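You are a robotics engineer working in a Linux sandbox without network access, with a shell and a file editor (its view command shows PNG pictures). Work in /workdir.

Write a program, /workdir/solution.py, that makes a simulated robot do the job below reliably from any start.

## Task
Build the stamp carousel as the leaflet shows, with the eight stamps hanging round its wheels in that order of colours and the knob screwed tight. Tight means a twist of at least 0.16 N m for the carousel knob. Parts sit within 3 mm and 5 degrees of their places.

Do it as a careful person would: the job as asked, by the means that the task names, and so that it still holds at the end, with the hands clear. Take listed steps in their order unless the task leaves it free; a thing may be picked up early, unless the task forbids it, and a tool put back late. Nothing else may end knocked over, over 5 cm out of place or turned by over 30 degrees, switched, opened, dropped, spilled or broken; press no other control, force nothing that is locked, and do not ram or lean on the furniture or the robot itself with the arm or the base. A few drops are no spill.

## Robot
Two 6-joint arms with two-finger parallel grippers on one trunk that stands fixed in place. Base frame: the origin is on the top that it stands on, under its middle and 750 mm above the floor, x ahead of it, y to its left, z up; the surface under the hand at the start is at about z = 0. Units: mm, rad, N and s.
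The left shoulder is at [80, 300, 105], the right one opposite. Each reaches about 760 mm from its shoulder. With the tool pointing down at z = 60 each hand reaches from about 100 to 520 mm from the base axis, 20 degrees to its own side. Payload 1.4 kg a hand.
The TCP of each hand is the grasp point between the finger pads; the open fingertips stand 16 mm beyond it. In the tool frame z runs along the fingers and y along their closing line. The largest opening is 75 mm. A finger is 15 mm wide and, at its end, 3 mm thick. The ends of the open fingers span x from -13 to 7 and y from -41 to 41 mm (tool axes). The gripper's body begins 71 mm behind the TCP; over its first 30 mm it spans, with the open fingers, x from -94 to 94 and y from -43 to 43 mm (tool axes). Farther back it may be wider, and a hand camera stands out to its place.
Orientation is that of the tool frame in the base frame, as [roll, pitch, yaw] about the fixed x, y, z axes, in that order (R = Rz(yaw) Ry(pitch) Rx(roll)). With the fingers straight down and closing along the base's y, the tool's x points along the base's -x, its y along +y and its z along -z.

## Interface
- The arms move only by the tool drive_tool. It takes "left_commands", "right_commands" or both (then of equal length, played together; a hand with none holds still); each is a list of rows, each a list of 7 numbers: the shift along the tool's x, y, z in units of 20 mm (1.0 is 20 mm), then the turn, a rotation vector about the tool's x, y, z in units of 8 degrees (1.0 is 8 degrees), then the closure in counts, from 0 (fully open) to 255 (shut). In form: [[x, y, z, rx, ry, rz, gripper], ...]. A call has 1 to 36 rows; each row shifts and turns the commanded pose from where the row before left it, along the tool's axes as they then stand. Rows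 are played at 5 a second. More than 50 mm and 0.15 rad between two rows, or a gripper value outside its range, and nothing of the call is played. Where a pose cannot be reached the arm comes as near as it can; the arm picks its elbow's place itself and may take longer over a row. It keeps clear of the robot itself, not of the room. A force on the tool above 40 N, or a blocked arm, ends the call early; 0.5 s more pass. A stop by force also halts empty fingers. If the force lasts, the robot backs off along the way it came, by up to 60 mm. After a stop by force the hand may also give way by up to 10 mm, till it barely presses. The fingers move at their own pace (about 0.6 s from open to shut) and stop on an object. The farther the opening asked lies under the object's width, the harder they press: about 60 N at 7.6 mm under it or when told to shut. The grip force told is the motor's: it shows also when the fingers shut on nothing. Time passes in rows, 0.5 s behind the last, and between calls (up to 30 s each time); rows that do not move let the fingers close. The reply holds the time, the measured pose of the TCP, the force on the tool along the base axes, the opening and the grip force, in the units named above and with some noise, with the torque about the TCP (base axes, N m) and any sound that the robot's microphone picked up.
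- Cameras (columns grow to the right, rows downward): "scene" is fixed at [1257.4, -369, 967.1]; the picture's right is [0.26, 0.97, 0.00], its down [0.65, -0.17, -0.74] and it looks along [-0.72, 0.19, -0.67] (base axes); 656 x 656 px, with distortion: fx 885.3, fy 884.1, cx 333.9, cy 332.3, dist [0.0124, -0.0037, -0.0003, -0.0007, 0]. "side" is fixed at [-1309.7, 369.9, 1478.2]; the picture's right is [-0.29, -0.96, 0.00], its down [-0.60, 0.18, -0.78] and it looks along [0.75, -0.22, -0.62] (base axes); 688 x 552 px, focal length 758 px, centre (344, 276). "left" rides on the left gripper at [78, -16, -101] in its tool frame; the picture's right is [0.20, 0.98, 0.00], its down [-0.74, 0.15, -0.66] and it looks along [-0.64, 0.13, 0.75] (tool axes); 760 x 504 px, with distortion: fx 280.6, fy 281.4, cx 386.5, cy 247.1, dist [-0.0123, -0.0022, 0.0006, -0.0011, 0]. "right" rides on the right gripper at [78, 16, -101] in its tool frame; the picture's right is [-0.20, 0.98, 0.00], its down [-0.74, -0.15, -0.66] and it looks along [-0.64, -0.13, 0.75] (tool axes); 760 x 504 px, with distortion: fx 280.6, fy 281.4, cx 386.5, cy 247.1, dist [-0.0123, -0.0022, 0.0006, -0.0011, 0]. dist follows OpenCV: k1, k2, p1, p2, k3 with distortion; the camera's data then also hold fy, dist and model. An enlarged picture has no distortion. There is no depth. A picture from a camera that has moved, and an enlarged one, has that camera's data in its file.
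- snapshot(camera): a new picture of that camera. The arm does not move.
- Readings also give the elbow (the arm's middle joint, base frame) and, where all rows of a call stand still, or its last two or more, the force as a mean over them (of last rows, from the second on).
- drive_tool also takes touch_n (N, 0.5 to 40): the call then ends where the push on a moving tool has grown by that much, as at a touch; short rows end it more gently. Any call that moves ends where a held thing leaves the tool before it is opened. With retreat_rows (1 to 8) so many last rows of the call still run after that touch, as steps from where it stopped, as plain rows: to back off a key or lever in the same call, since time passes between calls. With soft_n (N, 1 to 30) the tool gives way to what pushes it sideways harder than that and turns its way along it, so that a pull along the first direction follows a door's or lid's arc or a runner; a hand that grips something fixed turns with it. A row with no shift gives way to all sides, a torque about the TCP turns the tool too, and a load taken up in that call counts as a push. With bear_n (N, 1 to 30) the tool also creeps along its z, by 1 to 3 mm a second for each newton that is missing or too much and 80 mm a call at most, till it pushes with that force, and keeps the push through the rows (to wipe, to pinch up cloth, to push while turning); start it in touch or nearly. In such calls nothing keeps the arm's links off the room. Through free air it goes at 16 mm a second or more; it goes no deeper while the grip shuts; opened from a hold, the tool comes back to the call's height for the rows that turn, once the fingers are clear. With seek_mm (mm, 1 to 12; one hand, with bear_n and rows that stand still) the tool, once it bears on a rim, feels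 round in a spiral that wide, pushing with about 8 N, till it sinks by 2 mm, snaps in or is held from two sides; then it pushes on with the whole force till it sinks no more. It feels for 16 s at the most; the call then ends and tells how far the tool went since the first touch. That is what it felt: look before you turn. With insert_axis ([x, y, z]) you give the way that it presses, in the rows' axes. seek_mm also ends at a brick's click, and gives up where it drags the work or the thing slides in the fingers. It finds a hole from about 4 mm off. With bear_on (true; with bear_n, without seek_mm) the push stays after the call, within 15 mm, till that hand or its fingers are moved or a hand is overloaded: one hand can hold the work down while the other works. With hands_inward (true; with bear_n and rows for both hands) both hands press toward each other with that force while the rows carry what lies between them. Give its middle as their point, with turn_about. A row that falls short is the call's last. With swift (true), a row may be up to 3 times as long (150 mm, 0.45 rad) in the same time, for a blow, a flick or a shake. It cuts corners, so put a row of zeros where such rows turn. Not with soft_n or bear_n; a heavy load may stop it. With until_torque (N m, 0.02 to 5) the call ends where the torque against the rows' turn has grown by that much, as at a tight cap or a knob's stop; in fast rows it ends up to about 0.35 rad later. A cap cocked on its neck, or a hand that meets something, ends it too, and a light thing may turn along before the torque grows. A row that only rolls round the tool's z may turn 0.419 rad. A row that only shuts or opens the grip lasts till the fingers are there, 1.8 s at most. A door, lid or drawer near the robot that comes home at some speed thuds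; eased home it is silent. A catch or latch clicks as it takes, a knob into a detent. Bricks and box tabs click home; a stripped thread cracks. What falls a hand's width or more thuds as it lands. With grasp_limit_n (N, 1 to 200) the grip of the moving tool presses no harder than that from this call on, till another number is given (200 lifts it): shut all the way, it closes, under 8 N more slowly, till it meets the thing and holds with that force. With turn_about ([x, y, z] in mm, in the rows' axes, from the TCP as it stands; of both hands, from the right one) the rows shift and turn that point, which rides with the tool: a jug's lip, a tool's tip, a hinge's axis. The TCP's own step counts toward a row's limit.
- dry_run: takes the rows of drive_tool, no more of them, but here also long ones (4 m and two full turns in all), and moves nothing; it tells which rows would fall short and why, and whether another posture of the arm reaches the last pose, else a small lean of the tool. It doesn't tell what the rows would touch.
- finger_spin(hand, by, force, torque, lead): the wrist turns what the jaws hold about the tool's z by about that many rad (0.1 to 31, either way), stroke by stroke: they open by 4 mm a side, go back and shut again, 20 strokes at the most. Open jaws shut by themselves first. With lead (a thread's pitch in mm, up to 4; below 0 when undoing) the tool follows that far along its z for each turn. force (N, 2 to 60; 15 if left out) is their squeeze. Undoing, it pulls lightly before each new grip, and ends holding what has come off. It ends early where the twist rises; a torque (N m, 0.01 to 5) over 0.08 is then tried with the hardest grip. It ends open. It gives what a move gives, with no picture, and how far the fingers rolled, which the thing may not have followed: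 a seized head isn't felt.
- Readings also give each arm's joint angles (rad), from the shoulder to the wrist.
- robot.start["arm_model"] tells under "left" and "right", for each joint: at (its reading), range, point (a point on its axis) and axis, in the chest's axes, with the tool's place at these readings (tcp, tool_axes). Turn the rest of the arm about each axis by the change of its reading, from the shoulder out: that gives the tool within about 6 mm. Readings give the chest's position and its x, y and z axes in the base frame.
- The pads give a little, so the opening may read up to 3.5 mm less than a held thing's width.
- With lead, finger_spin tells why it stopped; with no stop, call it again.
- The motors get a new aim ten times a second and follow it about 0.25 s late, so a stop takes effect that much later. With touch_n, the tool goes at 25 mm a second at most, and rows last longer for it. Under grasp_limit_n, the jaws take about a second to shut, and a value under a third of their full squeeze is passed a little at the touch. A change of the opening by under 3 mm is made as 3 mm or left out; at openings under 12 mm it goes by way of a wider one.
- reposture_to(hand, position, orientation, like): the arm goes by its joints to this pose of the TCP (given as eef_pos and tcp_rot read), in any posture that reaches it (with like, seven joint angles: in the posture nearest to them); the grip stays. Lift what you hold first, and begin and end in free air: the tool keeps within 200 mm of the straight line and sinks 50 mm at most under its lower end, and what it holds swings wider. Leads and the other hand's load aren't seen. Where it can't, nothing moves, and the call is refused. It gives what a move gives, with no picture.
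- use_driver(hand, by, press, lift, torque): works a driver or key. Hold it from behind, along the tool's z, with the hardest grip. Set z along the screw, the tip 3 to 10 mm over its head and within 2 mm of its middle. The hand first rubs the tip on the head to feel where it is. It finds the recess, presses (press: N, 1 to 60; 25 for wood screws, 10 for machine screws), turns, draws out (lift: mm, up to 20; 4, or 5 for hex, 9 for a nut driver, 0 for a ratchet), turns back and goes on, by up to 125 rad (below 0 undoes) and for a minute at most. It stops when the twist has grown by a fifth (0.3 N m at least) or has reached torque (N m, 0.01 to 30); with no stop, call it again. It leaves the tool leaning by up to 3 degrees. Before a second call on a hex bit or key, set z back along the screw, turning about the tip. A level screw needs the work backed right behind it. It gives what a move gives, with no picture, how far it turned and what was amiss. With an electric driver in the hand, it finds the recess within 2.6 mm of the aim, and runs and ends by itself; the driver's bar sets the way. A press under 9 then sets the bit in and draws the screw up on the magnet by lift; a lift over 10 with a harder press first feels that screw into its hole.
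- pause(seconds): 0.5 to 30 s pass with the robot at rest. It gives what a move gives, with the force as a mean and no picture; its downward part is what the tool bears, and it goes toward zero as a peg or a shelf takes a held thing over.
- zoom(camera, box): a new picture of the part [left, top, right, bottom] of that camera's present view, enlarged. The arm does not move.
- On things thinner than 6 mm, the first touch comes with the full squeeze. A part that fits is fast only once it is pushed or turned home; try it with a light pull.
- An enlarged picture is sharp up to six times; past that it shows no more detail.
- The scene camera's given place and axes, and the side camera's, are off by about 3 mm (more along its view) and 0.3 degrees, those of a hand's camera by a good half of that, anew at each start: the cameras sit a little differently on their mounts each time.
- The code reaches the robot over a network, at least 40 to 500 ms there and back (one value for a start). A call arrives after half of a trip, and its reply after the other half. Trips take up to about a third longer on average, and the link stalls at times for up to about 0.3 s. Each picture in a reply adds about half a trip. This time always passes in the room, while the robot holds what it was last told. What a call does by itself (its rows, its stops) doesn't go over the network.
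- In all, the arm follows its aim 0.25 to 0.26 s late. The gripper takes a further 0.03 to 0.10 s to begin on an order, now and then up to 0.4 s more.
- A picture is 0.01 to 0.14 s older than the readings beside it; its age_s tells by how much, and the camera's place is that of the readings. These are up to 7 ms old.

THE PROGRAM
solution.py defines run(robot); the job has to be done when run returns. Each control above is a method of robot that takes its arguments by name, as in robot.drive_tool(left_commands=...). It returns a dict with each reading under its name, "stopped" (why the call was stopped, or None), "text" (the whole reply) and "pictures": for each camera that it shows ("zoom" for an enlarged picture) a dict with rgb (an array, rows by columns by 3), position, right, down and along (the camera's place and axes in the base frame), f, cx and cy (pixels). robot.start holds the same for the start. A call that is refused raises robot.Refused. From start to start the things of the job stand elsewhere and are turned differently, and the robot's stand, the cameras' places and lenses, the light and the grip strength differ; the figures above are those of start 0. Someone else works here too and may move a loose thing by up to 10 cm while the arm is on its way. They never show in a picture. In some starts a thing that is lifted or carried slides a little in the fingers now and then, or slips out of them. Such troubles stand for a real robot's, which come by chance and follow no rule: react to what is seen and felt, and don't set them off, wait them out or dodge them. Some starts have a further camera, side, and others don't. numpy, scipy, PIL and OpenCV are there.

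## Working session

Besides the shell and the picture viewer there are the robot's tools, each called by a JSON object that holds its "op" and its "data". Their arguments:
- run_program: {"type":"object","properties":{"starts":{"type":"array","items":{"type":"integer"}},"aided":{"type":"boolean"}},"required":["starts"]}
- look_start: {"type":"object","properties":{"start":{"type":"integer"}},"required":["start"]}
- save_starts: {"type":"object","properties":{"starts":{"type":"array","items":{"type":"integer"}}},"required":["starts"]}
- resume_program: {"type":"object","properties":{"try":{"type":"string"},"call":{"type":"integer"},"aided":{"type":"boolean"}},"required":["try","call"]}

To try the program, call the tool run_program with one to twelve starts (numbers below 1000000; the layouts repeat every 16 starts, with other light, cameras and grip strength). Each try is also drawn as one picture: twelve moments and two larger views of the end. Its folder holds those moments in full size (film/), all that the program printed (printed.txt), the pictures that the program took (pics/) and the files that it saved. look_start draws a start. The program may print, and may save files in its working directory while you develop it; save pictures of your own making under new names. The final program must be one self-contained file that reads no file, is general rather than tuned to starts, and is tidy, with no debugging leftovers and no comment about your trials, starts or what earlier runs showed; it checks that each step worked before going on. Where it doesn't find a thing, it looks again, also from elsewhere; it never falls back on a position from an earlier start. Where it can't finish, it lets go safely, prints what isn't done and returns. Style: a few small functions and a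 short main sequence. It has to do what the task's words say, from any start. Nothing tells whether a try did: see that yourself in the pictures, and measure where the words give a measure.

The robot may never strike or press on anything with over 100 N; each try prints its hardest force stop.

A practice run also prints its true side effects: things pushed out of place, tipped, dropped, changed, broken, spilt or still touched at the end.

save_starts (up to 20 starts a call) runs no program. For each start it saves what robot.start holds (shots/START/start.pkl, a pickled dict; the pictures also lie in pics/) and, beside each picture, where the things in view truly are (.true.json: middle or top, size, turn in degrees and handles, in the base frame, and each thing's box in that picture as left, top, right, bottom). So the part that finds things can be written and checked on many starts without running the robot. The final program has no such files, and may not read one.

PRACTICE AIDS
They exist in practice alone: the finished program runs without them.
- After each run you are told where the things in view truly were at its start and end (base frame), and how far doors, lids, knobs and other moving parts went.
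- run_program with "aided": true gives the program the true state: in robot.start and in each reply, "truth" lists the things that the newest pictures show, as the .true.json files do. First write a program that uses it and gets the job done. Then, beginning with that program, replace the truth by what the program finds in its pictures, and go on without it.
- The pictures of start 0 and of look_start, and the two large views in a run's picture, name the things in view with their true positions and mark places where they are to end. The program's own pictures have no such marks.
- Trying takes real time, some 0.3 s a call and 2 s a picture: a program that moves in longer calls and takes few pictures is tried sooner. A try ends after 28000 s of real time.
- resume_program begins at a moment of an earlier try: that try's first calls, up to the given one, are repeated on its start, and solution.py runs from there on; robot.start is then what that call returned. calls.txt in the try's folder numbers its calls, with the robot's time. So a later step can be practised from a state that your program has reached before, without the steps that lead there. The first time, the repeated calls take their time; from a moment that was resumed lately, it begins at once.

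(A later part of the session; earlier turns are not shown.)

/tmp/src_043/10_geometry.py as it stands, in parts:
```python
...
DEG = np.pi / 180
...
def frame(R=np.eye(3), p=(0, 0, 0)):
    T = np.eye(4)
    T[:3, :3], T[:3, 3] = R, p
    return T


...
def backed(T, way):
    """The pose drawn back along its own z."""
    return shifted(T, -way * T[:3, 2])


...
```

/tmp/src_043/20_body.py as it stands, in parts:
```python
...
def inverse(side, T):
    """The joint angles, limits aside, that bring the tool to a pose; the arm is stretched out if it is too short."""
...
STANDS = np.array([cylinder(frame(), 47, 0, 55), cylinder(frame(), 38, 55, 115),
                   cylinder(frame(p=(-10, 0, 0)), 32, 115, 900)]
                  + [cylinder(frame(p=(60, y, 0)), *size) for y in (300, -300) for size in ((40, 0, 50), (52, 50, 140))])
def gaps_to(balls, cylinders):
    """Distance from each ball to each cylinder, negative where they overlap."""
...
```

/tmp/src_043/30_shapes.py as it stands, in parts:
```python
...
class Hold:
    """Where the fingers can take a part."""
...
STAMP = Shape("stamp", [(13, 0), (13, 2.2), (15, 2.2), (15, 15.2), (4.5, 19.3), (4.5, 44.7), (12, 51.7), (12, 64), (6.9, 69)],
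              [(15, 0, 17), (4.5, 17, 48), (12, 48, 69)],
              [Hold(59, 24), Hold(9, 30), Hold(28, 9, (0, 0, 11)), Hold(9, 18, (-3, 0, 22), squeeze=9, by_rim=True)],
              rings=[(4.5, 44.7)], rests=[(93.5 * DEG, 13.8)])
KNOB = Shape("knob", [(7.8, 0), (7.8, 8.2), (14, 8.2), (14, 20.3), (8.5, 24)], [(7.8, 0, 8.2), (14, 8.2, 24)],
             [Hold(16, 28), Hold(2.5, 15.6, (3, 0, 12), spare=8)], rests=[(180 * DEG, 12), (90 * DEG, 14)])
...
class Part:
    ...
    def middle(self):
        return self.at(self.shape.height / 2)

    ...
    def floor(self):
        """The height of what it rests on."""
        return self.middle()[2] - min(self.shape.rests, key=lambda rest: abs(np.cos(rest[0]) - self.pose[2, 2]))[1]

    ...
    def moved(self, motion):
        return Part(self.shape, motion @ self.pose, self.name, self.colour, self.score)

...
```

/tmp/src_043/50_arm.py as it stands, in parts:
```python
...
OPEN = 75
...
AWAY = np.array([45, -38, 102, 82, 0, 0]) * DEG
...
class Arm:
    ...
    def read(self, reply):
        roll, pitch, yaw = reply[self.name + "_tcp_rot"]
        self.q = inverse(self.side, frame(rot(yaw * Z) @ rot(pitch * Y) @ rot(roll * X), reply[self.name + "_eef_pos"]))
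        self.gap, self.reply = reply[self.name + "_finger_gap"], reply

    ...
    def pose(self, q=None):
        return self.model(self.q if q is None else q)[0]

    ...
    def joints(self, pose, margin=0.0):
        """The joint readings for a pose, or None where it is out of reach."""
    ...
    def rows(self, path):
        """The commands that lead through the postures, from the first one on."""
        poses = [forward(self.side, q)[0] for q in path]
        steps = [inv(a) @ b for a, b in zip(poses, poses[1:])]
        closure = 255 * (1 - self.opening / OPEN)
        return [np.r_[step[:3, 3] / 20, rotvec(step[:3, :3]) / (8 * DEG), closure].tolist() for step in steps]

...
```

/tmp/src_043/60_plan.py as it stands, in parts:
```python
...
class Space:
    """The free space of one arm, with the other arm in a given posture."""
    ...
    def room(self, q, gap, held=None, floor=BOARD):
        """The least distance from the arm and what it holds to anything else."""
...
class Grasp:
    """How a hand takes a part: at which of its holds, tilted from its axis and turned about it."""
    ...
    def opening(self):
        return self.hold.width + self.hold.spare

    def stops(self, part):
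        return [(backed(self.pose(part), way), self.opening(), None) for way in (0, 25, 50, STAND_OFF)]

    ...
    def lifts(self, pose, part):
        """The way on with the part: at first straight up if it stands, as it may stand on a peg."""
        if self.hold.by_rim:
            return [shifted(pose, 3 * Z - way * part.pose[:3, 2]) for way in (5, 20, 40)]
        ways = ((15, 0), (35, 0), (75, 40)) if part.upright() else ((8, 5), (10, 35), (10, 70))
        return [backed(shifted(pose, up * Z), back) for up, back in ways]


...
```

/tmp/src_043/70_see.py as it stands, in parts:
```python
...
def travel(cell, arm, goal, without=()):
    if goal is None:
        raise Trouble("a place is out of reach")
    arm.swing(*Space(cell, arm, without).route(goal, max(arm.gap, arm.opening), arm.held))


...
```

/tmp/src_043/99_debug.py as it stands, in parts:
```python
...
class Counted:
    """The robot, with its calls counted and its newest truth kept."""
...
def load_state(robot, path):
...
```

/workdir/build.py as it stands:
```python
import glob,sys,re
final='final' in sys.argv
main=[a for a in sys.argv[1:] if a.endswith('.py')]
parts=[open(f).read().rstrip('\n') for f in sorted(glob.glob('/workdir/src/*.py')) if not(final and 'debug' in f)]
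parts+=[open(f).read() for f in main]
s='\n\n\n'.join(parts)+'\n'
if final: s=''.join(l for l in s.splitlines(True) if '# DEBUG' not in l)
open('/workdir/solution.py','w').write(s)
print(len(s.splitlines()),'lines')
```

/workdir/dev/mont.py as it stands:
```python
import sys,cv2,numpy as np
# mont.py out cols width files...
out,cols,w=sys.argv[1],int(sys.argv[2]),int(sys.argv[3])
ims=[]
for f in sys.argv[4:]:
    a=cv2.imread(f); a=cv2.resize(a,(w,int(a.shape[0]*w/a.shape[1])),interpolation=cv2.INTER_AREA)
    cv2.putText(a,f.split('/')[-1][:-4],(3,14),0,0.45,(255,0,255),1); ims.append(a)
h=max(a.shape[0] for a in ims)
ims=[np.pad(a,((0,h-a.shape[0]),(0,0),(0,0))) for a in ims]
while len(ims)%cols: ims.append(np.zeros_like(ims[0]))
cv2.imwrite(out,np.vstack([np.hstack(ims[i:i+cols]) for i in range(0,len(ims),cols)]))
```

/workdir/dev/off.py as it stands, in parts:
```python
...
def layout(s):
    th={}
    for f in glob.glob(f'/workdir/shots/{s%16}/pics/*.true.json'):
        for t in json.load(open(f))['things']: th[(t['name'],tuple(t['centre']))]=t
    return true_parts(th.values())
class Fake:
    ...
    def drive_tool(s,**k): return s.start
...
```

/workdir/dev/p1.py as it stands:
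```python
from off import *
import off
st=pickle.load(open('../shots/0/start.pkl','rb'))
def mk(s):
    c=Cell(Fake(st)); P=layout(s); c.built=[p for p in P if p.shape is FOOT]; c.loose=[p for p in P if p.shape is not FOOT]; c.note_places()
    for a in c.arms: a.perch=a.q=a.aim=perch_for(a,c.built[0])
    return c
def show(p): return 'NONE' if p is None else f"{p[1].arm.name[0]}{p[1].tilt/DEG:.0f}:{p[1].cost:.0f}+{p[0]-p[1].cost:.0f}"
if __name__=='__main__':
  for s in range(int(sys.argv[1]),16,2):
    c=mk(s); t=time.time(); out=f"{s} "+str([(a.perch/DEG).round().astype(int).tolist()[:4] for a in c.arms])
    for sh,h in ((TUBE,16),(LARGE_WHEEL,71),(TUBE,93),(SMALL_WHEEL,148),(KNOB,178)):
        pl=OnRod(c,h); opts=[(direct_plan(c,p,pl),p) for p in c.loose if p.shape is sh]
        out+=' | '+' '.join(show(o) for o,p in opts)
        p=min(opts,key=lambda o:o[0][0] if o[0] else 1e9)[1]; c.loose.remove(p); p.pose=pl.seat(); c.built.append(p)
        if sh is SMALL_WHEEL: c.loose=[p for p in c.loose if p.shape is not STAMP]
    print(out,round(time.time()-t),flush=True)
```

```bash
cd /workdir/dev && cat > q9.py <<'EOF'
from p1 import *
c=load_state(Fake(st),'/workdir/runs/043_start42/state_trouble0.pkl')
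p=[p for p in c.loose if p.name=='blue'][0]
print(p.middle(),p.floor())
h=STAMP.holds[3]
for arm in c.arms:
  sp=Space(c,arm,[p],(arm.other.away,OPEN))
  for tilt in (-np.pi/2,np.pi/2):
    for turn in np.arange(0,360,10)*DEG:
        g=Grasp(arm,h,tilt,turn); pose=g.pose(p)
        if pose[2,2]>-0.4: continue
        out=[]
        for P,gap,_ in g.stops(p)+[(x,18,None) for x in g.lifts(pose,p)[1:]]:
            q=arm.joints(P,0.02)
            if q is None: out.append('J'+str((inverse(arm.side,P)/DEG).round().astype(int).tolist()) if not any(o[0]=='J' for o in out) else 'J')
            else: r=sp.room(q,gap,None,p.floor()); out.append(f'{r:.0f}/{sp.why}')
        print(arm.name,round(tilt/DEG),round(turn/DEG),pose[:3,2].round(2),*out)
EOF
python3 q9.py
```

```text
[130.77 317.26  19.36] 5.558115668168998
left -90 120 [ 0.1   0.86 -0.49] -91/2 -54/2 -18/3 J[-73, 27, 124, 88, -20, 6] -74/2 -69/2
left -90 130 [ 0.1   0.76 -0.64] -36/2 10/3 21/1 28/1 -20/2 -15/2
left -90 140 [ 0.11  0.64 -0.76] 4/1 10/1 17/1 22/1 21/3 22/3
left -90 150 [ 0.11  0.5  -0.86] -0/1 2/1 7/1 J[-66, -14, 132, 88, -17, 22] 19/1 38/1
left -90 160 [ 0.1   0.34 -0.93] -5/1 -4/1 -3/1 J[-60, -27, 133, 88, -15, 31] 14/1 33/1
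left -90 170 [ 0.1   0.17 -0.98] -9/1 -10/1 -7/1 J[-46, -39, 133, 89, -11, 46] 11/1 31/1
left -90 180 [ 0.09  0.   -1.  ] -9/1 -9/1 -8/1 J[-20, -47, 133, 89, -2, 74] 11/1 31/1
left -90 190 [ 0.08 -0.17 -0.98] -9/1 -8/1 -5/1 J[17, -45, 132, 92, 11, 111] 11/1 31/1
left -90 200 [ 0.06 -0.34 -0.94] J[27, -41, 149, 78, 19, 123] J J J 10/1 30/1
left -90 210 [ 0.05 -0.5  -0.87] J[42, -29, 147, 81, 24, 140] J J J J J
left -90 220 [ 0.03 -0.64 -0.77] J[51, -16, 144, 84, 25, 153] J J J J J
left -90 230 [ 0.01 -0.76 -0.64] J[56, -4, 141, 86, 26, 163] J J J J J
left -90 240 [-0.01 -0.86 -0.5 ] J[59, 9, 138, 89, 26, 170] J J J J J
left 90 0 [ 0.09  0.   -1.  ] -3/1 -4/1 -3/1 6/1 15/1 20/1
left 90 10 [ 0.08 -0.17 -0.98] 6/1 7/1 7/1 15/1 23/1 11/1
left 90 20 [ 0.06 -0.34 -0.94] 13/1 17/1 22/1 28/1 26/1 6/1
left 90 30 [ 0.05 -0.5  -0.87] 7/0 7/0 9/0 J[65, -5, 125, 87, 15, -17] 13/0 5/1
left 90 40 [ 0.03 -0.64 -0.77] 4/0 3/0 4/0 J[67, 7, 121, 88, 16, -12] 6/0 4/1
left 90 50 [ 0.01 -0.76 -0.64] -33/2 2/0 1/0 J[68, 20, 117, 90, 17, -8] -17/2 -11/2
left 90 60 [-0.01 -0.86 -0.5 ] -87/2 -50/2 J[67, 31, 120, 87, 19, -6] J -71/2 -66/2
left 90 300 [ 0.1   0.86 -0.49] J[-59, 2, 146, 87, -32, -165] J J J J J
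left 90 310 [ 0.1   0.76 -0.64] J[-53, -13, 149, 85, -33, -155] J J J J J
left 90 320 [ 0.11  0.64 -0.76] J[-44, -27, 150, 83, -32, -140] J J J J J
left 90 330 [ 0.11  0.5  -0.86] J[-29, -40, 151, 79, -29, -120] J J J 11/1 31/1
left 90 340 [ 0.1   0.34 -0.93] -8/1 -9/1 -8/1 J[-28, -43, 132, 95, -20, -117] 11/1 31/1
left 90 350 [ 0.1   0.17 -0.98] -8/1 -9/1 -7/1 4/1 12/1 31/1
right -90 120 [ 0.1   0.86 -0.49] J[80, 43, 107, -30, -4, 172] J J J J J
right -90 130 [ 0.1   0.76 -0.64] J[80, 40, 99, -10, -2, 172] J J J J J
right -90 140 [ 0.11  0.64 -0.76] J[81, 41, 88, 10, 0, 172] J J J J J
right -90 150 [ 0.11  0.5  -0.86] J[81, 46, 72, 31, 2, 173] J J J J J
right -90 160 [ 0.1   0.34 -0.93] J[82, 56, 47, 56, 3, 174] J J J J J
right -90 170 [ 0.1   0.17 -0.98] J[82, 72, 14, 83, 4, 175] J J J J J
right -90 180 [ 0.09  0.   -1.  ] J[82, 72, 14, 93, 5, 176] J J J J J
right -90 190 [ 0.08 -0.17 -0.98] J[83, 73, 14, 102, 6, 177] J J J J J
right -90 200 [ 0.06 -0.34 -0.94] J[83, 75, 14, 111, 6, 178] J J J J J
right -90 210 [ 0.05 -0.5  -0.87] J[83, 77, 14, 119, 6, 179] J J J J J
right -90 220 [ 0.03 -0.64 -0.77] J[83, 79, 14, 127, 6, -179] J J J J J
right -90 230 [ 0.01 -0.76 -0.64] J[83, 81, 14, 134, 6, -178] J J J J J
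right -90 240 [-0.01 -0.86 -0.5 ] J[83, 84, 14, 142, 6, -177] J J J J J
right 90 0 [ 0.09  0.   -1.  ] J[83, 74, 14, 91, 5, -4] J J J J J
right 90 10 [ 0.08 -0.17 -0.98] J[83, 76, 14, 99, 6, -3] J J J J J
right 90 20 [ 0.06 -0.34 -0.94] J[83, 78, 14, 107, 6, -2] J J J J J
right 90 30 [ 0.05 -0.5  -0.87] J[83, 81, 14, 115, 6, -1] J J J J J
right 90 40 [ 0.03 -0.64 -0.77] J[83, 83, 14, 122, 6, 0] J J J J J
right 90 50 [ 0.01 -0.76 -0.64] J[83, 86, 14, 130, 6, 1] J J J J J
right 90 60 [-0.01 -0.86 -0.5 ] J[83, 89, 14, 137, 6, 2] J J J J J
right 90 300 [ 0.1   0.86 -0.49] -25/3 -13/3 -1/3 14/3 -21/3 -19/3
right 90 310 [ 0.1   0.76 -0.64] -10/1 -7/1 2/1 19/1 7/3 8/3
right 90 320 [ 0.11  0.64 -0.76] -10/1 -7/1 -1/1 12/1 10/1 30/1
right 90 330 [ 0.11  0.5  -0.86] J[82, 72, 14, 63, 2, -6] J J J J J
right 90 340 [ 0.1   0.34 -0.93] J[82, 72, 14, 73, 3, -6] J J J J J
right 90 350 [ 0.1   0.17 -0.98] J[83, 73, 14, 83, 4, -5] J J J J J
```

```bash
cd /workdir && cat > dev/r_probe.py <<'EOF'
def run(robot):
    robot = Counted(robot, 397)
    cell = load_state(robot, "/workdir/runs/043_start42/state_trouble0.pkl")
    part = [p for p in cell.loose if p.name == "blue"][0]
    for arm in cell.arms:
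        arm.read(robot.drive_tool(**{arm.name + "_commands": [[0] * 6 + [255 * (1 - arm.opening / OPEN)]]}))
    left, right = cell.arms
    gs = [Grasp(left, Hold(9, 30, (x, 0, z), spare=10), t * DEG, (180 + d) * DEG) for (x, z) in ((0, 8), (6, 11)) for t in (-120, -125) for d in (0, 12, -12, 24, -24)]
    gs += [Grasp(left, STAMP.holds[3], np.pi / 2, t * DEG) for t in (20, 25, 30, 35, 40, 45)]
    gs += [Grasp(left, STAMP.holds[3], -np.pi / 2, t * DEG) for t in (130, 135, 140, 145)]
    gs += [Grasp(right, STAMP.holds[3], np.pi / 2, t * DEG) for t in (310, 315, 320)]
    for g in gs:
        arm = g.arm
        if arm is right and abs(left.aim - left.away).max() > 0.01:
            travel(cell, left, left.away)
        def ok(shift):
            p = part.moved(frame(p=(-shift, 0, 0)))
            pose = g.pose(p)
            stops = [arm.joints(x, -0.02) for x in (backed(pose, 50), backed(pose, -3))]
            if any(q is None for q in stops): return None
            st = [np.r_[stops[0][0], AWAY[1:]], np.r_[stops[0][0], (AWAY[1:] + stops[0][1:]) / 2] - [0, 0, 0.2, 0.1, 0, 0]] + stops
            legs = [np.linspace(a, b, 9, endpoint=False) for a, b in zip([arm.aim, *st], st)]
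            t = robot.dry_run(**{arm.name + "_commands": arm.rows([*np.vstack(legs), st[-1]])})["text"]
            return "ok" if "fall short" not in t else t.split("row ")[1].split(",")[0].split(" ")[0] + ("b" if "body" in t else "j")
        pose = g.pose(part); q = arm.joints(pose, -0.02)
        sp = Space(cell, arm, [part], (arm.other.away, OPEN))
        balls = arm.balls(q, g.opening()) if q is not None else None
        print(arm.name, g.hold.on_pads, g.hold.by_rim, round(g.tilt / DEG), round(g.turn / DEG), [ok(s) for s in (-8, -4, 0, 4, 8, 12, 16)],
              q is not None and (round(gaps_to(balls, STANDS).min()), round((balls[:, 2] - balls[:, 3]).min() - part.floor(), 1), round(sp.room(q, g.opening(), None, part.floor())), int(sp.why)))
EOF
python3 build.py dev/r_probe.py
```

```text
2059 lines
```

{"op": "resume_program", "data": {"try": "043_start42", "call": 397, "aided": true}}

```text
start 42: the program ran to its end; ended at 639 s after 234 calls; force stops 0; side effects: none; picture: runs/045_start42/film.png
truly, at the start (base frame, mm): carousel foot middle [378.0, 160.0, 91.0], turned -111.0 degrees; spacer tube middle [257.0, 502.0, 28.0], turned -107.0 degrees; large stamp wheel middle [424.0, 347.0, 19.0], turned 10.0 degrees; urgent stamp middle [291.0, -46.0, 43.0], turned -85.0 degrees; shipped stamp middle [135.0, 317.0, 14.0], turned 80.0 degrees; checked stamp middle [232.0, -115.0, 43.0], turned -85.0 degrees; draft stamp middle [264.0, 319.0, 43.0], turned -71.0 degrees; void stamp middle [307.0, 400.0, 43.0], turned 159.0 degrees; spacer tube middle [272.0, -177.0, 36.0], turned -85.0 degrees; small stamp wheel middle [441.0, -22.0, 19.0], turned -8.0 degrees; filed stamp middle [249.0, 386.0, 43.0], turned 7.0 degrees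; received stamp middle [384.0, -132.0, 43.0], turned -17.0 degrees; export stamp middle [436.0, -197.0, 43.0], turned -71.0 degrees; carousel knob middle [466.0, -122.0, 20.0], turned -32.0 degrees; ballpoint pen middle [321.0, -270.0, 4.0], turned -172.0 degrees; left stamp board middle [365.0, 375.0, 12.0], turned -90.0 degrees
truly, at the end (base frame, mm): carousel foot middle [378.0, 160.0, 91.0], turned -111.0 degrees; spacer tube middle [378.0, 159.0, 46.0], turned -158.0 degrees; large stamp wheel middle [379.0, 160.0, 84.0], turned -34.0 degrees; urgent stamp middle [377.0, 212.0, 65.0], turned -32.0 degrees; shipped stamp middle [135.0, 317.0, 14.0], turned 80.0 degrees; checked stamp middle [349.0, 116.0, 65.0], turned -80.0 degrees; draft stamp middle [410.0, 118.0, 65.0], turned -131.0 degrees; void stamp middle [428.0, 177.0, 65.0], turned 166.0 degrees; spacer tube middle [272.0, -177.0, 36.0], turned -85.0 degrees; small stamp wheel middle [441.0, -22.0, 19.0], turned -8.0 degrees; filed stamp middle [249.0, 386.0, 43.0], turned 7.0 degrees; received stamp middle [384.0, -132.0, 43.0], turned -17.0 degrees; export stamp middle [436.0, -197.0, 43.0], turned -71.0 degrees; carousel knob middle [466.0, -122.0, 20.0], turned -32.0 degrees; left stamp board middle [365.0, 375.0, 12.0], turned -90.0 degrees; right stamp board middle [341.0, -107.0, 12.0], turned -85.0 degrees
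', 'ok', 'ok', 'ok', 'ok', 'ok'] (28, np.float64(-1.8), -8, 1)
left (6, 0, 11) False -120 180 ['36b', '36b', '35b', '34b', '33b', '32b', '31b'] (14, np.float64(6.7), 14, 1)
left (6, 0, 11) False -120 192 ['ok', 'ok', '36b', '35b', '35b', '34b', '33b'] (20, np.float64(2.6), 9, 1)
left (6, 0, 11) False -120 168 ['ok', 'ok', 'ok', '36b', '35b', '34b', '33b'] (14, np.float64(2.3), 10, 2)
left (6, 0, 11) False -120 204 ['ok', 'ok', 'ok', 'ok', 'ok', 'ok', '36b'] (31, np.float64(-1.2), -1, 2)
left (6, 0, 11) False -120 156 ['ok', 'ok', 'ok', 'ok', 'ok', 'ok', 'ok'] (23, np.float64(-1.4), -2, 1)
left (6, 0, 11) False -125 180 ['ok', 'ok', 'ok', '36b', '35b', '34b', '33b'] (25, np.float64(6.0), 20, 1)
left (6, 0, 11) False -125 192 ['ok', 'ok', 'ok', 'ok', '36b', '36b', '35b'] (30, np.float64(1.9), 9, 2)
left (6, 0, 11) False -125 168 ['ok', 'ok', 'ok', 'ok', 'ok', '36b', '36b'] (25, np.float64(1.6), 8, 2)
left (6, 0, 11) False -125 204 ['ok', 'ok', 'ok', 'ok', 'ok', 'ok', 'ok'] (41, np.float64(-1.9), -3, 2)
left (6, 0, 11) False -125 156 ['ok', 'ok', 'ok', 'ok', 'ok', 'ok', 'ok'] (33, np.float64(-2.1), -10, 1)
left (-3, 0, 22) True 90 20 ['ok', 'ok', 'ok', '33b', '32b', '30b', '29b'] (13, np.float64(19.4), 13, 1)
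left (-3, 0, 22) True 90 25 ['ok', 'ok', 'ok', 'ok', '36b', '33b', '32b'] (17, np.float64(18.9), 11, 0)
left (-3, 0, 22) True 90 30 ['ok', 'ok', 'ok', 'ok', 'ok', 'ok', '36b'] (21, np.float64(18.5), 7, 0)
left (-3, 0, 22) True 90 35 ['ok', 'ok', 'ok', 'ok', 'ok', 'ok', 'ok'] (24, np.float64(16.0), 5, 0)
left (-3, 0, 22) True 90 40 ['ok', 'ok', 'ok', 'ok', 'ok', 'ok', 'ok'] (26, np.float64(6.7), 4, 0)
left (-3, 0, 22) True 90 45 ['ok', 'ok', 'ok', 'ok', 'ok', 'ok', 'ok'] (27, np.float64(-2.7), -5, 2)
left (-3, 0, 22) True -90 130 ['26b', '26b', '26b', '26b', '25b', '25b', '25b'] (8, np.float64(-13.1), -36, 2)
left (-3, 0, 22) True -90 135 ['26b', '26b', '26b', '25b', '25b', '25b', '25b'] (6, np.float64(-3.9), -9, 2)
left (-3, 0, 22) True -90 140 ['26b', '26b', '25b', '25b', '25b', '25b', '25b'] (4, np.float64(5.5), 4, 1)
left (-3, 0, 22) True -90 145 ['27b', '27b', '26b', '25b', '25b', '25b', '25b'] (2, np.float64(14.8), 2, 1)
right (-3, 0, 22) True 90 310 ['30j', '28j', '28j', '27j', '26j', '26j', '26j'] (-10, np.float64(11.4), -10, 1)
right (-3, 0, 22) True 90 315 ['28j', '27j', '27j', '27j', '26j', '26j', '26j'] (-9, np.float64(12.4), -9, 1)
right (-3, 0, 22) True 90 320 ['28j', '27j', '27j', '26j', '26j', '26j', '26j'] (-10, np.float64(13.4), -10, 1)
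```

```bash
cd /workdir && cat runs/045_start42/printed.txt | cut -c1-200
```

```text
left (0, 0, 8) False -120 180 ['35b', '34b', '33b', '33b', '31b', '30b', '29b'] (10, np.float64(6.5), 10, 1)
left (0, 0, 8) False -120 192 ['36b', '36b', '35b', '34b', '33b', '33b', '33b'] (15, np.float64(2.4), 10, 1)
left (0, 0, 8) False -120 168 ['ok', '36b', '35b', '35b', '34b', '33b', '32b'] (8, np.float64(2.1), 8, 1)
left (0, 0, 8) False -120 204 ['ok', 'ok', 'ok', 'ok', '36b', '35b', '35b'] (27, np.float64(-1.4), -1, 2)
left (0, 0, 8) False -120 156 ['ok', 'ok', 'ok', 'ok', 'ok', 'ok', 'ok'] (18, np.float64(-1.7), -2, 2)
left (0, 0, 8) False -125 180 ['ok', '36b', '35b', '35b', '34b', '33b', '32b'] (20, np.float64(6.3), 20, 1)
left (0, 0, 8) False -125 192 ['ok', 'ok', 'ok', '36b', '35b', '35b', '34b'] (25, np.float64(2.3), 10, 2)
left (0, 0, 8) False -125 168 ['ok', 'ok', 'ok', 'ok', '36b', '35b', '34b'] (19, np.float64(2.0), 9, 2)
left (0, 0, 8) False -125 204 ['ok', 'ok', 'ok', 'ok', 'ok', 'ok', '36b'] (36, np.float64(-1.6), -2, 2)
left (0, 0, 8) False -125 156 ['ok', 'ok', 'ok', 'ok', 'ok', 'ok', 'ok'] (28, np.float64(-1.8), -8, 1)
left (6, 0, 11) False -120 180 ['36b', '36b', '35b', '34b', '33b', '32b', '31b'] (14, np.float64(6.7), 14, 1)
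left (6, 0, 11) False -120 192 ['ok', 'ok', '36b', '35b', '35b', '34b', '33b'] (20, np.float64(2.6), 9, 1)
left (6, 0, 11) False -120 168 ['ok', 'ok', 'ok', '36b', '35b', '34b', '33b'] (14, np.float64(2.3), 10, 2)
left (6, 0, 11) False -120 204 ['ok', 'ok', 'ok', 'ok', 'ok', 'ok', '36b'] (31, np.float64(-1.2), -1, 2)
left (6, 0, 11) False -120 156 ['ok', 'ok', 'ok', 'ok', 'ok', 'ok', 'ok'] (23, np.float64(-1.4), -2, 1)
left (6, 0, 11) False -125 180 ['ok', 'ok', 'ok', '36b', '35b', '34b', '33b'] (25, np.float64(6.0), 20, 1)
left (6, 0, 11) False -125 192 ['ok', 'ok', 'ok', 'ok', '36b', '36b', '35b'] (30, np.float64(1.9), 9, 2)
left (6, 0, 11) False -125 168 ['ok', 'ok', 'ok', 'ok', 'ok', '36b', '36b'] (25, np.float64(1.6), 8, 2)
left (6, 0, 11) False -125 204 ['ok', 'ok', 'ok', 'ok', 'ok', 'ok', 'ok'] (41, np.float64(-1.9), -3, 2)
left (6, 0, 11) False -125 156 ['ok', 'ok', 'ok', 'ok', 'ok', 'ok', 'ok'] (33, np.float64(-2.1), -10, 1)
left (-3, 0, 22) True 90 20 ['ok', 'ok', 'ok', '33b', '32b', '30b', '29b'] (13, np.float64(19.4), 13, 1)
left (-3, 0, 22) True 90 25 ['ok', 'ok', 'ok', 'ok', '36b', '33b', '32b'] (17, np.float64(18.9), 11, 0)
left (-3, 0, 22) True 90 30 ['ok', 'ok', 'ok', 'ok', 'ok', 'ok', '36b'] (21, np.float64(18.5), 7, 0)
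left (-3, 0, 22) True 90 35 ['ok', 'ok', 'ok', 'ok', 'ok', 'ok', 'ok'] (24, np.float64(16.0), 5, 0)
left (-3, 0, 22) True 90 40 ['ok', 'ok', 'ok', 'ok', 'ok', 'ok', 'ok'] (26, np.float64(6.7), 4, 0)
left (-3, 0, 22) True 90 45 ['ok', 'ok', 'ok', 'ok', 'ok', 'ok', 'ok'] (27, np.float64(-2.7), -5, 2)
left (-3, 0, 22) True -90 130 ['26b', '26b', '26b', '26b', '25b', '25b', '25b'] (8, np.float64(-13.1), -36, 2)
left (-3, 0, 22) True -90 135 ['26b', '26b', '26b', '25b', '25b', '25b', '25b'] (6, np.float64(-3.9), -9, 2)
left (-3, 0, 22) True -90 140 ['26b', '26b', '25b', '25b', '25b', '25b', '25b'] (4, np.float64(5.5), 4, 1)
left (-3, 0, 22) True -90 145 ['27b', '27b', '26b', '25b', '25b', '25b', '25b'] (2, np.float64(14.8), 2, 1)
right (-3, 0, 22) True 90 310 ['30j', '28j', '28j', '27j', '26j', '26j', '26j'] (-10, np.float64(11.4), -10, 1)
right (-3, 0, 22) True 90 315 ['28j', '27j', '27j', '27j', '26j', '26j', '26j'] (-9, np.float64(12.4), -9, 1)
right (-3, 0, 22) True 90 320 ['28j', '27j', '27j', '26j', '26j', '26j', '26j'] (-10, np.float64(13.4), -10, 1)
```

```bash
cd /workdir && grep -n "alike" -A3 src/10_geometry.py; grep -n -E "candidates 24|found knob|TROUBLE|plan knob|REFUSED|^spot|=== state (13|tr)" runs/043_start40/debug.txt | grep -v -E "^[0-9]{1,3}:spot" | cut -c1-220 | tail -70; ls runs/043_start40/dbg | grep survey | head -40 | tr '\n' ' '
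```

```text
83:def alike(A, B):
84-    return norm((A - B)[:3, 3]) < 12 and norm((A - B)[:3, :3]) < 0.1
85-
86-
42:candidates 24.0 (0, np.float64(12.0)) [0.62 0.32 0.5  0.16 0.07 0.2 ]
43:candidates 24.0 (3.141592653589793, 12) [0.51 0.58 0.27 0.21 0.12 0.17]
44:candidates 24.0 (1.5707963267948966, 14) [0.56 0.54 0.53 0.38 0.36 0.27 0.24 0.22 0.17 0.11 0.27 0.14]
64:candidates 24.0 (0, np.float64(12.0)) [0.62 0.64 0.67 0.35 0.26 0.05]
65:candidates 24.0 (3.141592653589793, 12) [0.54 0.66 0.59 0.41 0.21 0.06]
66:candidates 24.0 (1.5707963267948966, 14) [0.66 0.54 0.49 0.55 0.62 0.5  0.36 0.44 0.5  0.46 0.24 0.23]
86:candidates 24.0 (0, np.float64(12.0)) [0.64 0.63 0.65 0.28 0.33 0.4 ]
87:candidates 24.0 (3.141592653589793, 12) [0.54 0.62 0.65 0.34 0.46 0.19]
88:candidates 24.0 (1.5707963267948966, 14) [0.58 0.62 0.56 0.62 0.55 0.51 0.28 0.24 0.56 0.52 0.43 0.42]
101:found knob [244.94 187.43  15.97] [-0. -0. -1.] 0.65
502:=== state 13 call 787 time 1151.7 1276.6 real 1835
503:plan knob 40.09 left (2.5, 15.6) -170.0
507:TROUBLE a part is not where it was 790
508:=== state trouble0 call 790 time 1286.5 1276.6 real 1848
546:candidates 24.0 (0, np.float64(12.0)) [0.62 0.38 0.27 0.29 0.26 0.28]
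547:candidates 24.0 (3.141592653589793, 12) [0.54 0.21 0.28 0.34 0.18 0.27]
548:candidates 24.0 (1.5707963267948966, 14) [0.62 0.56 0.38 0.28 0.19 0.18 0.32 0.31 0.32 0.23 0.43 0.3 ]
565:candidates 24.0 (0, np.float64(12.0)) [0.64 0.3  0.11 0.31 0.3  0.22]
566:candidates 24.0 (3.141592653589793, 12) [0.57 0.09 0.12 0.25 0.24 0.32]
567:candidates 24.0 (1.5707963267948966, 14) [0.61 0.61 0.23 0.22 0.12 0.17 0.25 0.25 0.45 0.3  0.13 0.12]
584:candidates 24.0 (0, np.float64(12.0)) [0.62 0.08 0.38 0.11 0.31 0.21]
585:candidates 24.0 (3.141592653589793, 12) [0.57 0.38 0.09 0.17 0.19 0.25]
586:candidates 24.0 (1.5707963267948966, 14) [0.67 0.55 0.07 0.12 0.08 0.14 0.32 0.29 0.25 0.31 0.22 0.21]
587:found knob [ 684.94 -258.03   18.04] [-0.97 -0.26 -0.01] 0.67
588:TROUBLE knob: not to be reached 916
589:=== state trouble1 call 916 time 1548.7 1588.5 real 2126
627:candidates 24.0 (0, np.float64(12.0)) [0.63 0.25 0.36 0.27 0.25 0.26]
628:candidates 24.0 (3.141592653589793, 12) [0.54 0.22 0.21 0.17 0.21 0.21]
629:candidates 24.0 (1.5707963267948966, 14) [0.5  0.48 0.2  0.27 0.29 0.27 0.22 0.26 0.2  0.14 0.2  0.31]
646:candidates 24.0 (0, np.float64(12.0)) [0.64 0.36 0.38 0.07 0.32 0.25]
647:candidates 24.0 (3.141592653589793, 12) [0.53 0.3  0.17 0.31 0.12 0.28]
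648:candidates 24.0 (1.5707963267948966, 14) [0.61 0.65 0.2  0.19 0.33 0.44 0.3  0.32 0.13 0.15 0.39 0.38]
665:candidates 24.0 (0, np.float64(12.0)) [0.65 0.32 0.38 0.36 0.08 0.39]
666:candidates 24.0 (3.141592653589793, 12) [0.52 0.2  0.29 0.31 0.32 0.12]
667:candidates 24.0 (1.5707963267948966, 14) [0.58 0.65 0.22 0.27 0.45 0.33 0.23 0.21 0.11 0.09 0.41 0.36]
668:found knob [ 686.07 -255.99   15.46] [-0.97 -0.25 -0.  ] 0.65
669:TROUBLE knob: not to be reached 1042
670:=== state trouble2 call 1042 time 1875.4 1914.9 real 2438
708:candidates 24.0 (0, np.float64(12.0)) [0.64 0.24 0.28 0.2  0.35 0.26]
709:candidates 24.0 (3.141592653589793, 12) [0.53 0.27 0.33 0.2  0.1  0.47]
710:candidates 24.0 (1.5707963267948966, 14) [0.63 0.54 0.26 0.33 0.2  0.14 0.25 0.23 0.26 0.18 0.3  0.25]
727:candidates 24.0 (0, np.float64(12.0)) [0.63 0.4  0.05 0.13 0.26 0.33]
728:candidates 24.0 (3.141592653589793, 12) [0.56 0.39 0.12 0.11 0.23 0.16]
729:candidates 24.0 (1.5707963267948966, 14) [0.64 0.58 0.07 0.09 0.11 0.1  0.39 0.31 0.38 0.28 0.35 0.32]
746:candidates 24.0 (0, np.float64(12.0)) [0.63 0.07 0.24 0.33 0.36 0.27]
747:candidates 24.0 (3.141592653589793, 12) [0.54 0.07 0.13 0.24 0.26 0.12]
748:candidates 24.0 (1.5707963267948966, 14) [0.6  0.61 0.25 0.26 0.1  0.11 0.39 0.29 0.36 0.25 0.24 0.24]
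749:found knob [ 683.56 -257.1    14.47] [-0. -0.  1.] 0.63
750:plan knob 33.0 right (16, 28) 45.0
754:REFUSED
756:TROUBLE knob: not to be reached 1172
757:=== state trouble3 call 1172 time 2207.7 2287.5 real 2796
011_survey.jpg 012_survey.jpg 013_survey.jpg 014_survey.jpg 015_survey.jpg 016_survey.jpg 017_survey.jpg 018_survey.jpg 019_survey.jpg 020_survey.jpg 021_survey.jpg 022_survey.jpg 023_survey.jpg 024_survey.jpg 025_survey.jpg 026_survey.jpg 027_survey.jpg 028_survey.jpg 029_survey.jpg 030_survey.jpg 031_survey.jpg 032_survey.jpg 033_survey.jpg 034_survey.jpg 197_survey.jpg 198_survey.jpg 199_survey.jpg 200_survey.jpg 201_survey.jpg 202_survey.jpg 203_survey.jpg 204_survey.jpg 205_survey.jpg 206_survey.jpg 207_survey.jpg 208_survey.jpg 209_survey.jpg 210_survey.jpg 211_survey.jpg 212_survey.jpg 
```

View /workdir/shots/8/pics/000_scene.png

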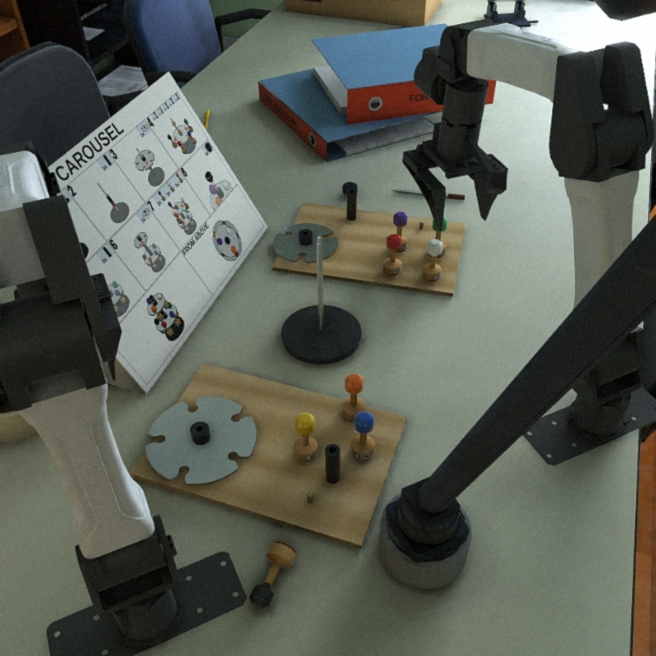

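```bash
cd /workdir/dev && python3 -c "
from off import *
for p in layout(8): print(p.name,p.middle().round(),p.pose[:3,2].round(2))
for s in range(16): print(s,[ (p.middle().round().astype(int).tolist(), round(float(min(norm(p.middle()[:2]-[60,300]),norm(p.middle()[:2]-[60,-300]))))) for p in layout(s) if p.shape is KNOB], round(max(min(norm(p.middle()[:2]-[60,300]),norm(p.middle()[:2]-[60,-300])) for p in layout(s))))
"; cd ..; python3 dev/mont.py /tmp/m.jpg 2 900 runs/043_start40/dbg/{017,018,019,020,029,030,031,032}_survey.jpg
```

```text
foot [365. -43.  91.] [0. 0. 1.]
tube [125.  53.  36.] [0. 0. 1.]
large wheel [251. 179.  19.] [0. 0. 1.]
red [ 449. -210.   43.] [0. 0. 1.]
blue [144.   2.  43.] [0. 0. 1.]
green [ 459. -302.   43.] [0. 0. 1.]
yellow [173.  67.  43.] [0. 0. 1.]
black [ 36. 169.  14.] [ 0.68 -0.73 -0.07]
tube [ 615. -220.   36.] [0. 0. 1.]
small wheel [ 581. -114.   19.] [0. 0. 1.]
orange [205. -16.  43.] [0. 0. 1.]
white [ 409. -261.   43.] [0. 0. 1.]
purple [ 500. -251.   43.] [0. 0. 1.]
knob [ 696. -257.   12.] [0. 0. 1.]
0 [([620, -268, 20], 561)] 581
1 [([665, -227, 20], 609)] 609
2 [([704, -240, 12], 647)] 647
3 [([595, -280, 20], 535)] 599
4 [([373, -274, 12], 314)] 424
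5 [([572, -275, 20], 513)] 654
6 [([666, -312, 12], 606)] 606
7 [([329, -316, 20], 269)] 389
8 [([696, -257, 12], 637)] 637
9 [([342, -239, 20], 289)] 454
10 [([466, -122, 20], 443)] 472
11 [([453, -154, 20], 419)] 514
12 [([386, -380, 12], 336)] 401
13 [([686, -271, 12], 627)] 627
14 [([589, -265, 20], 530)] 658
15 [([587, -259, 20], 529)] 591
```

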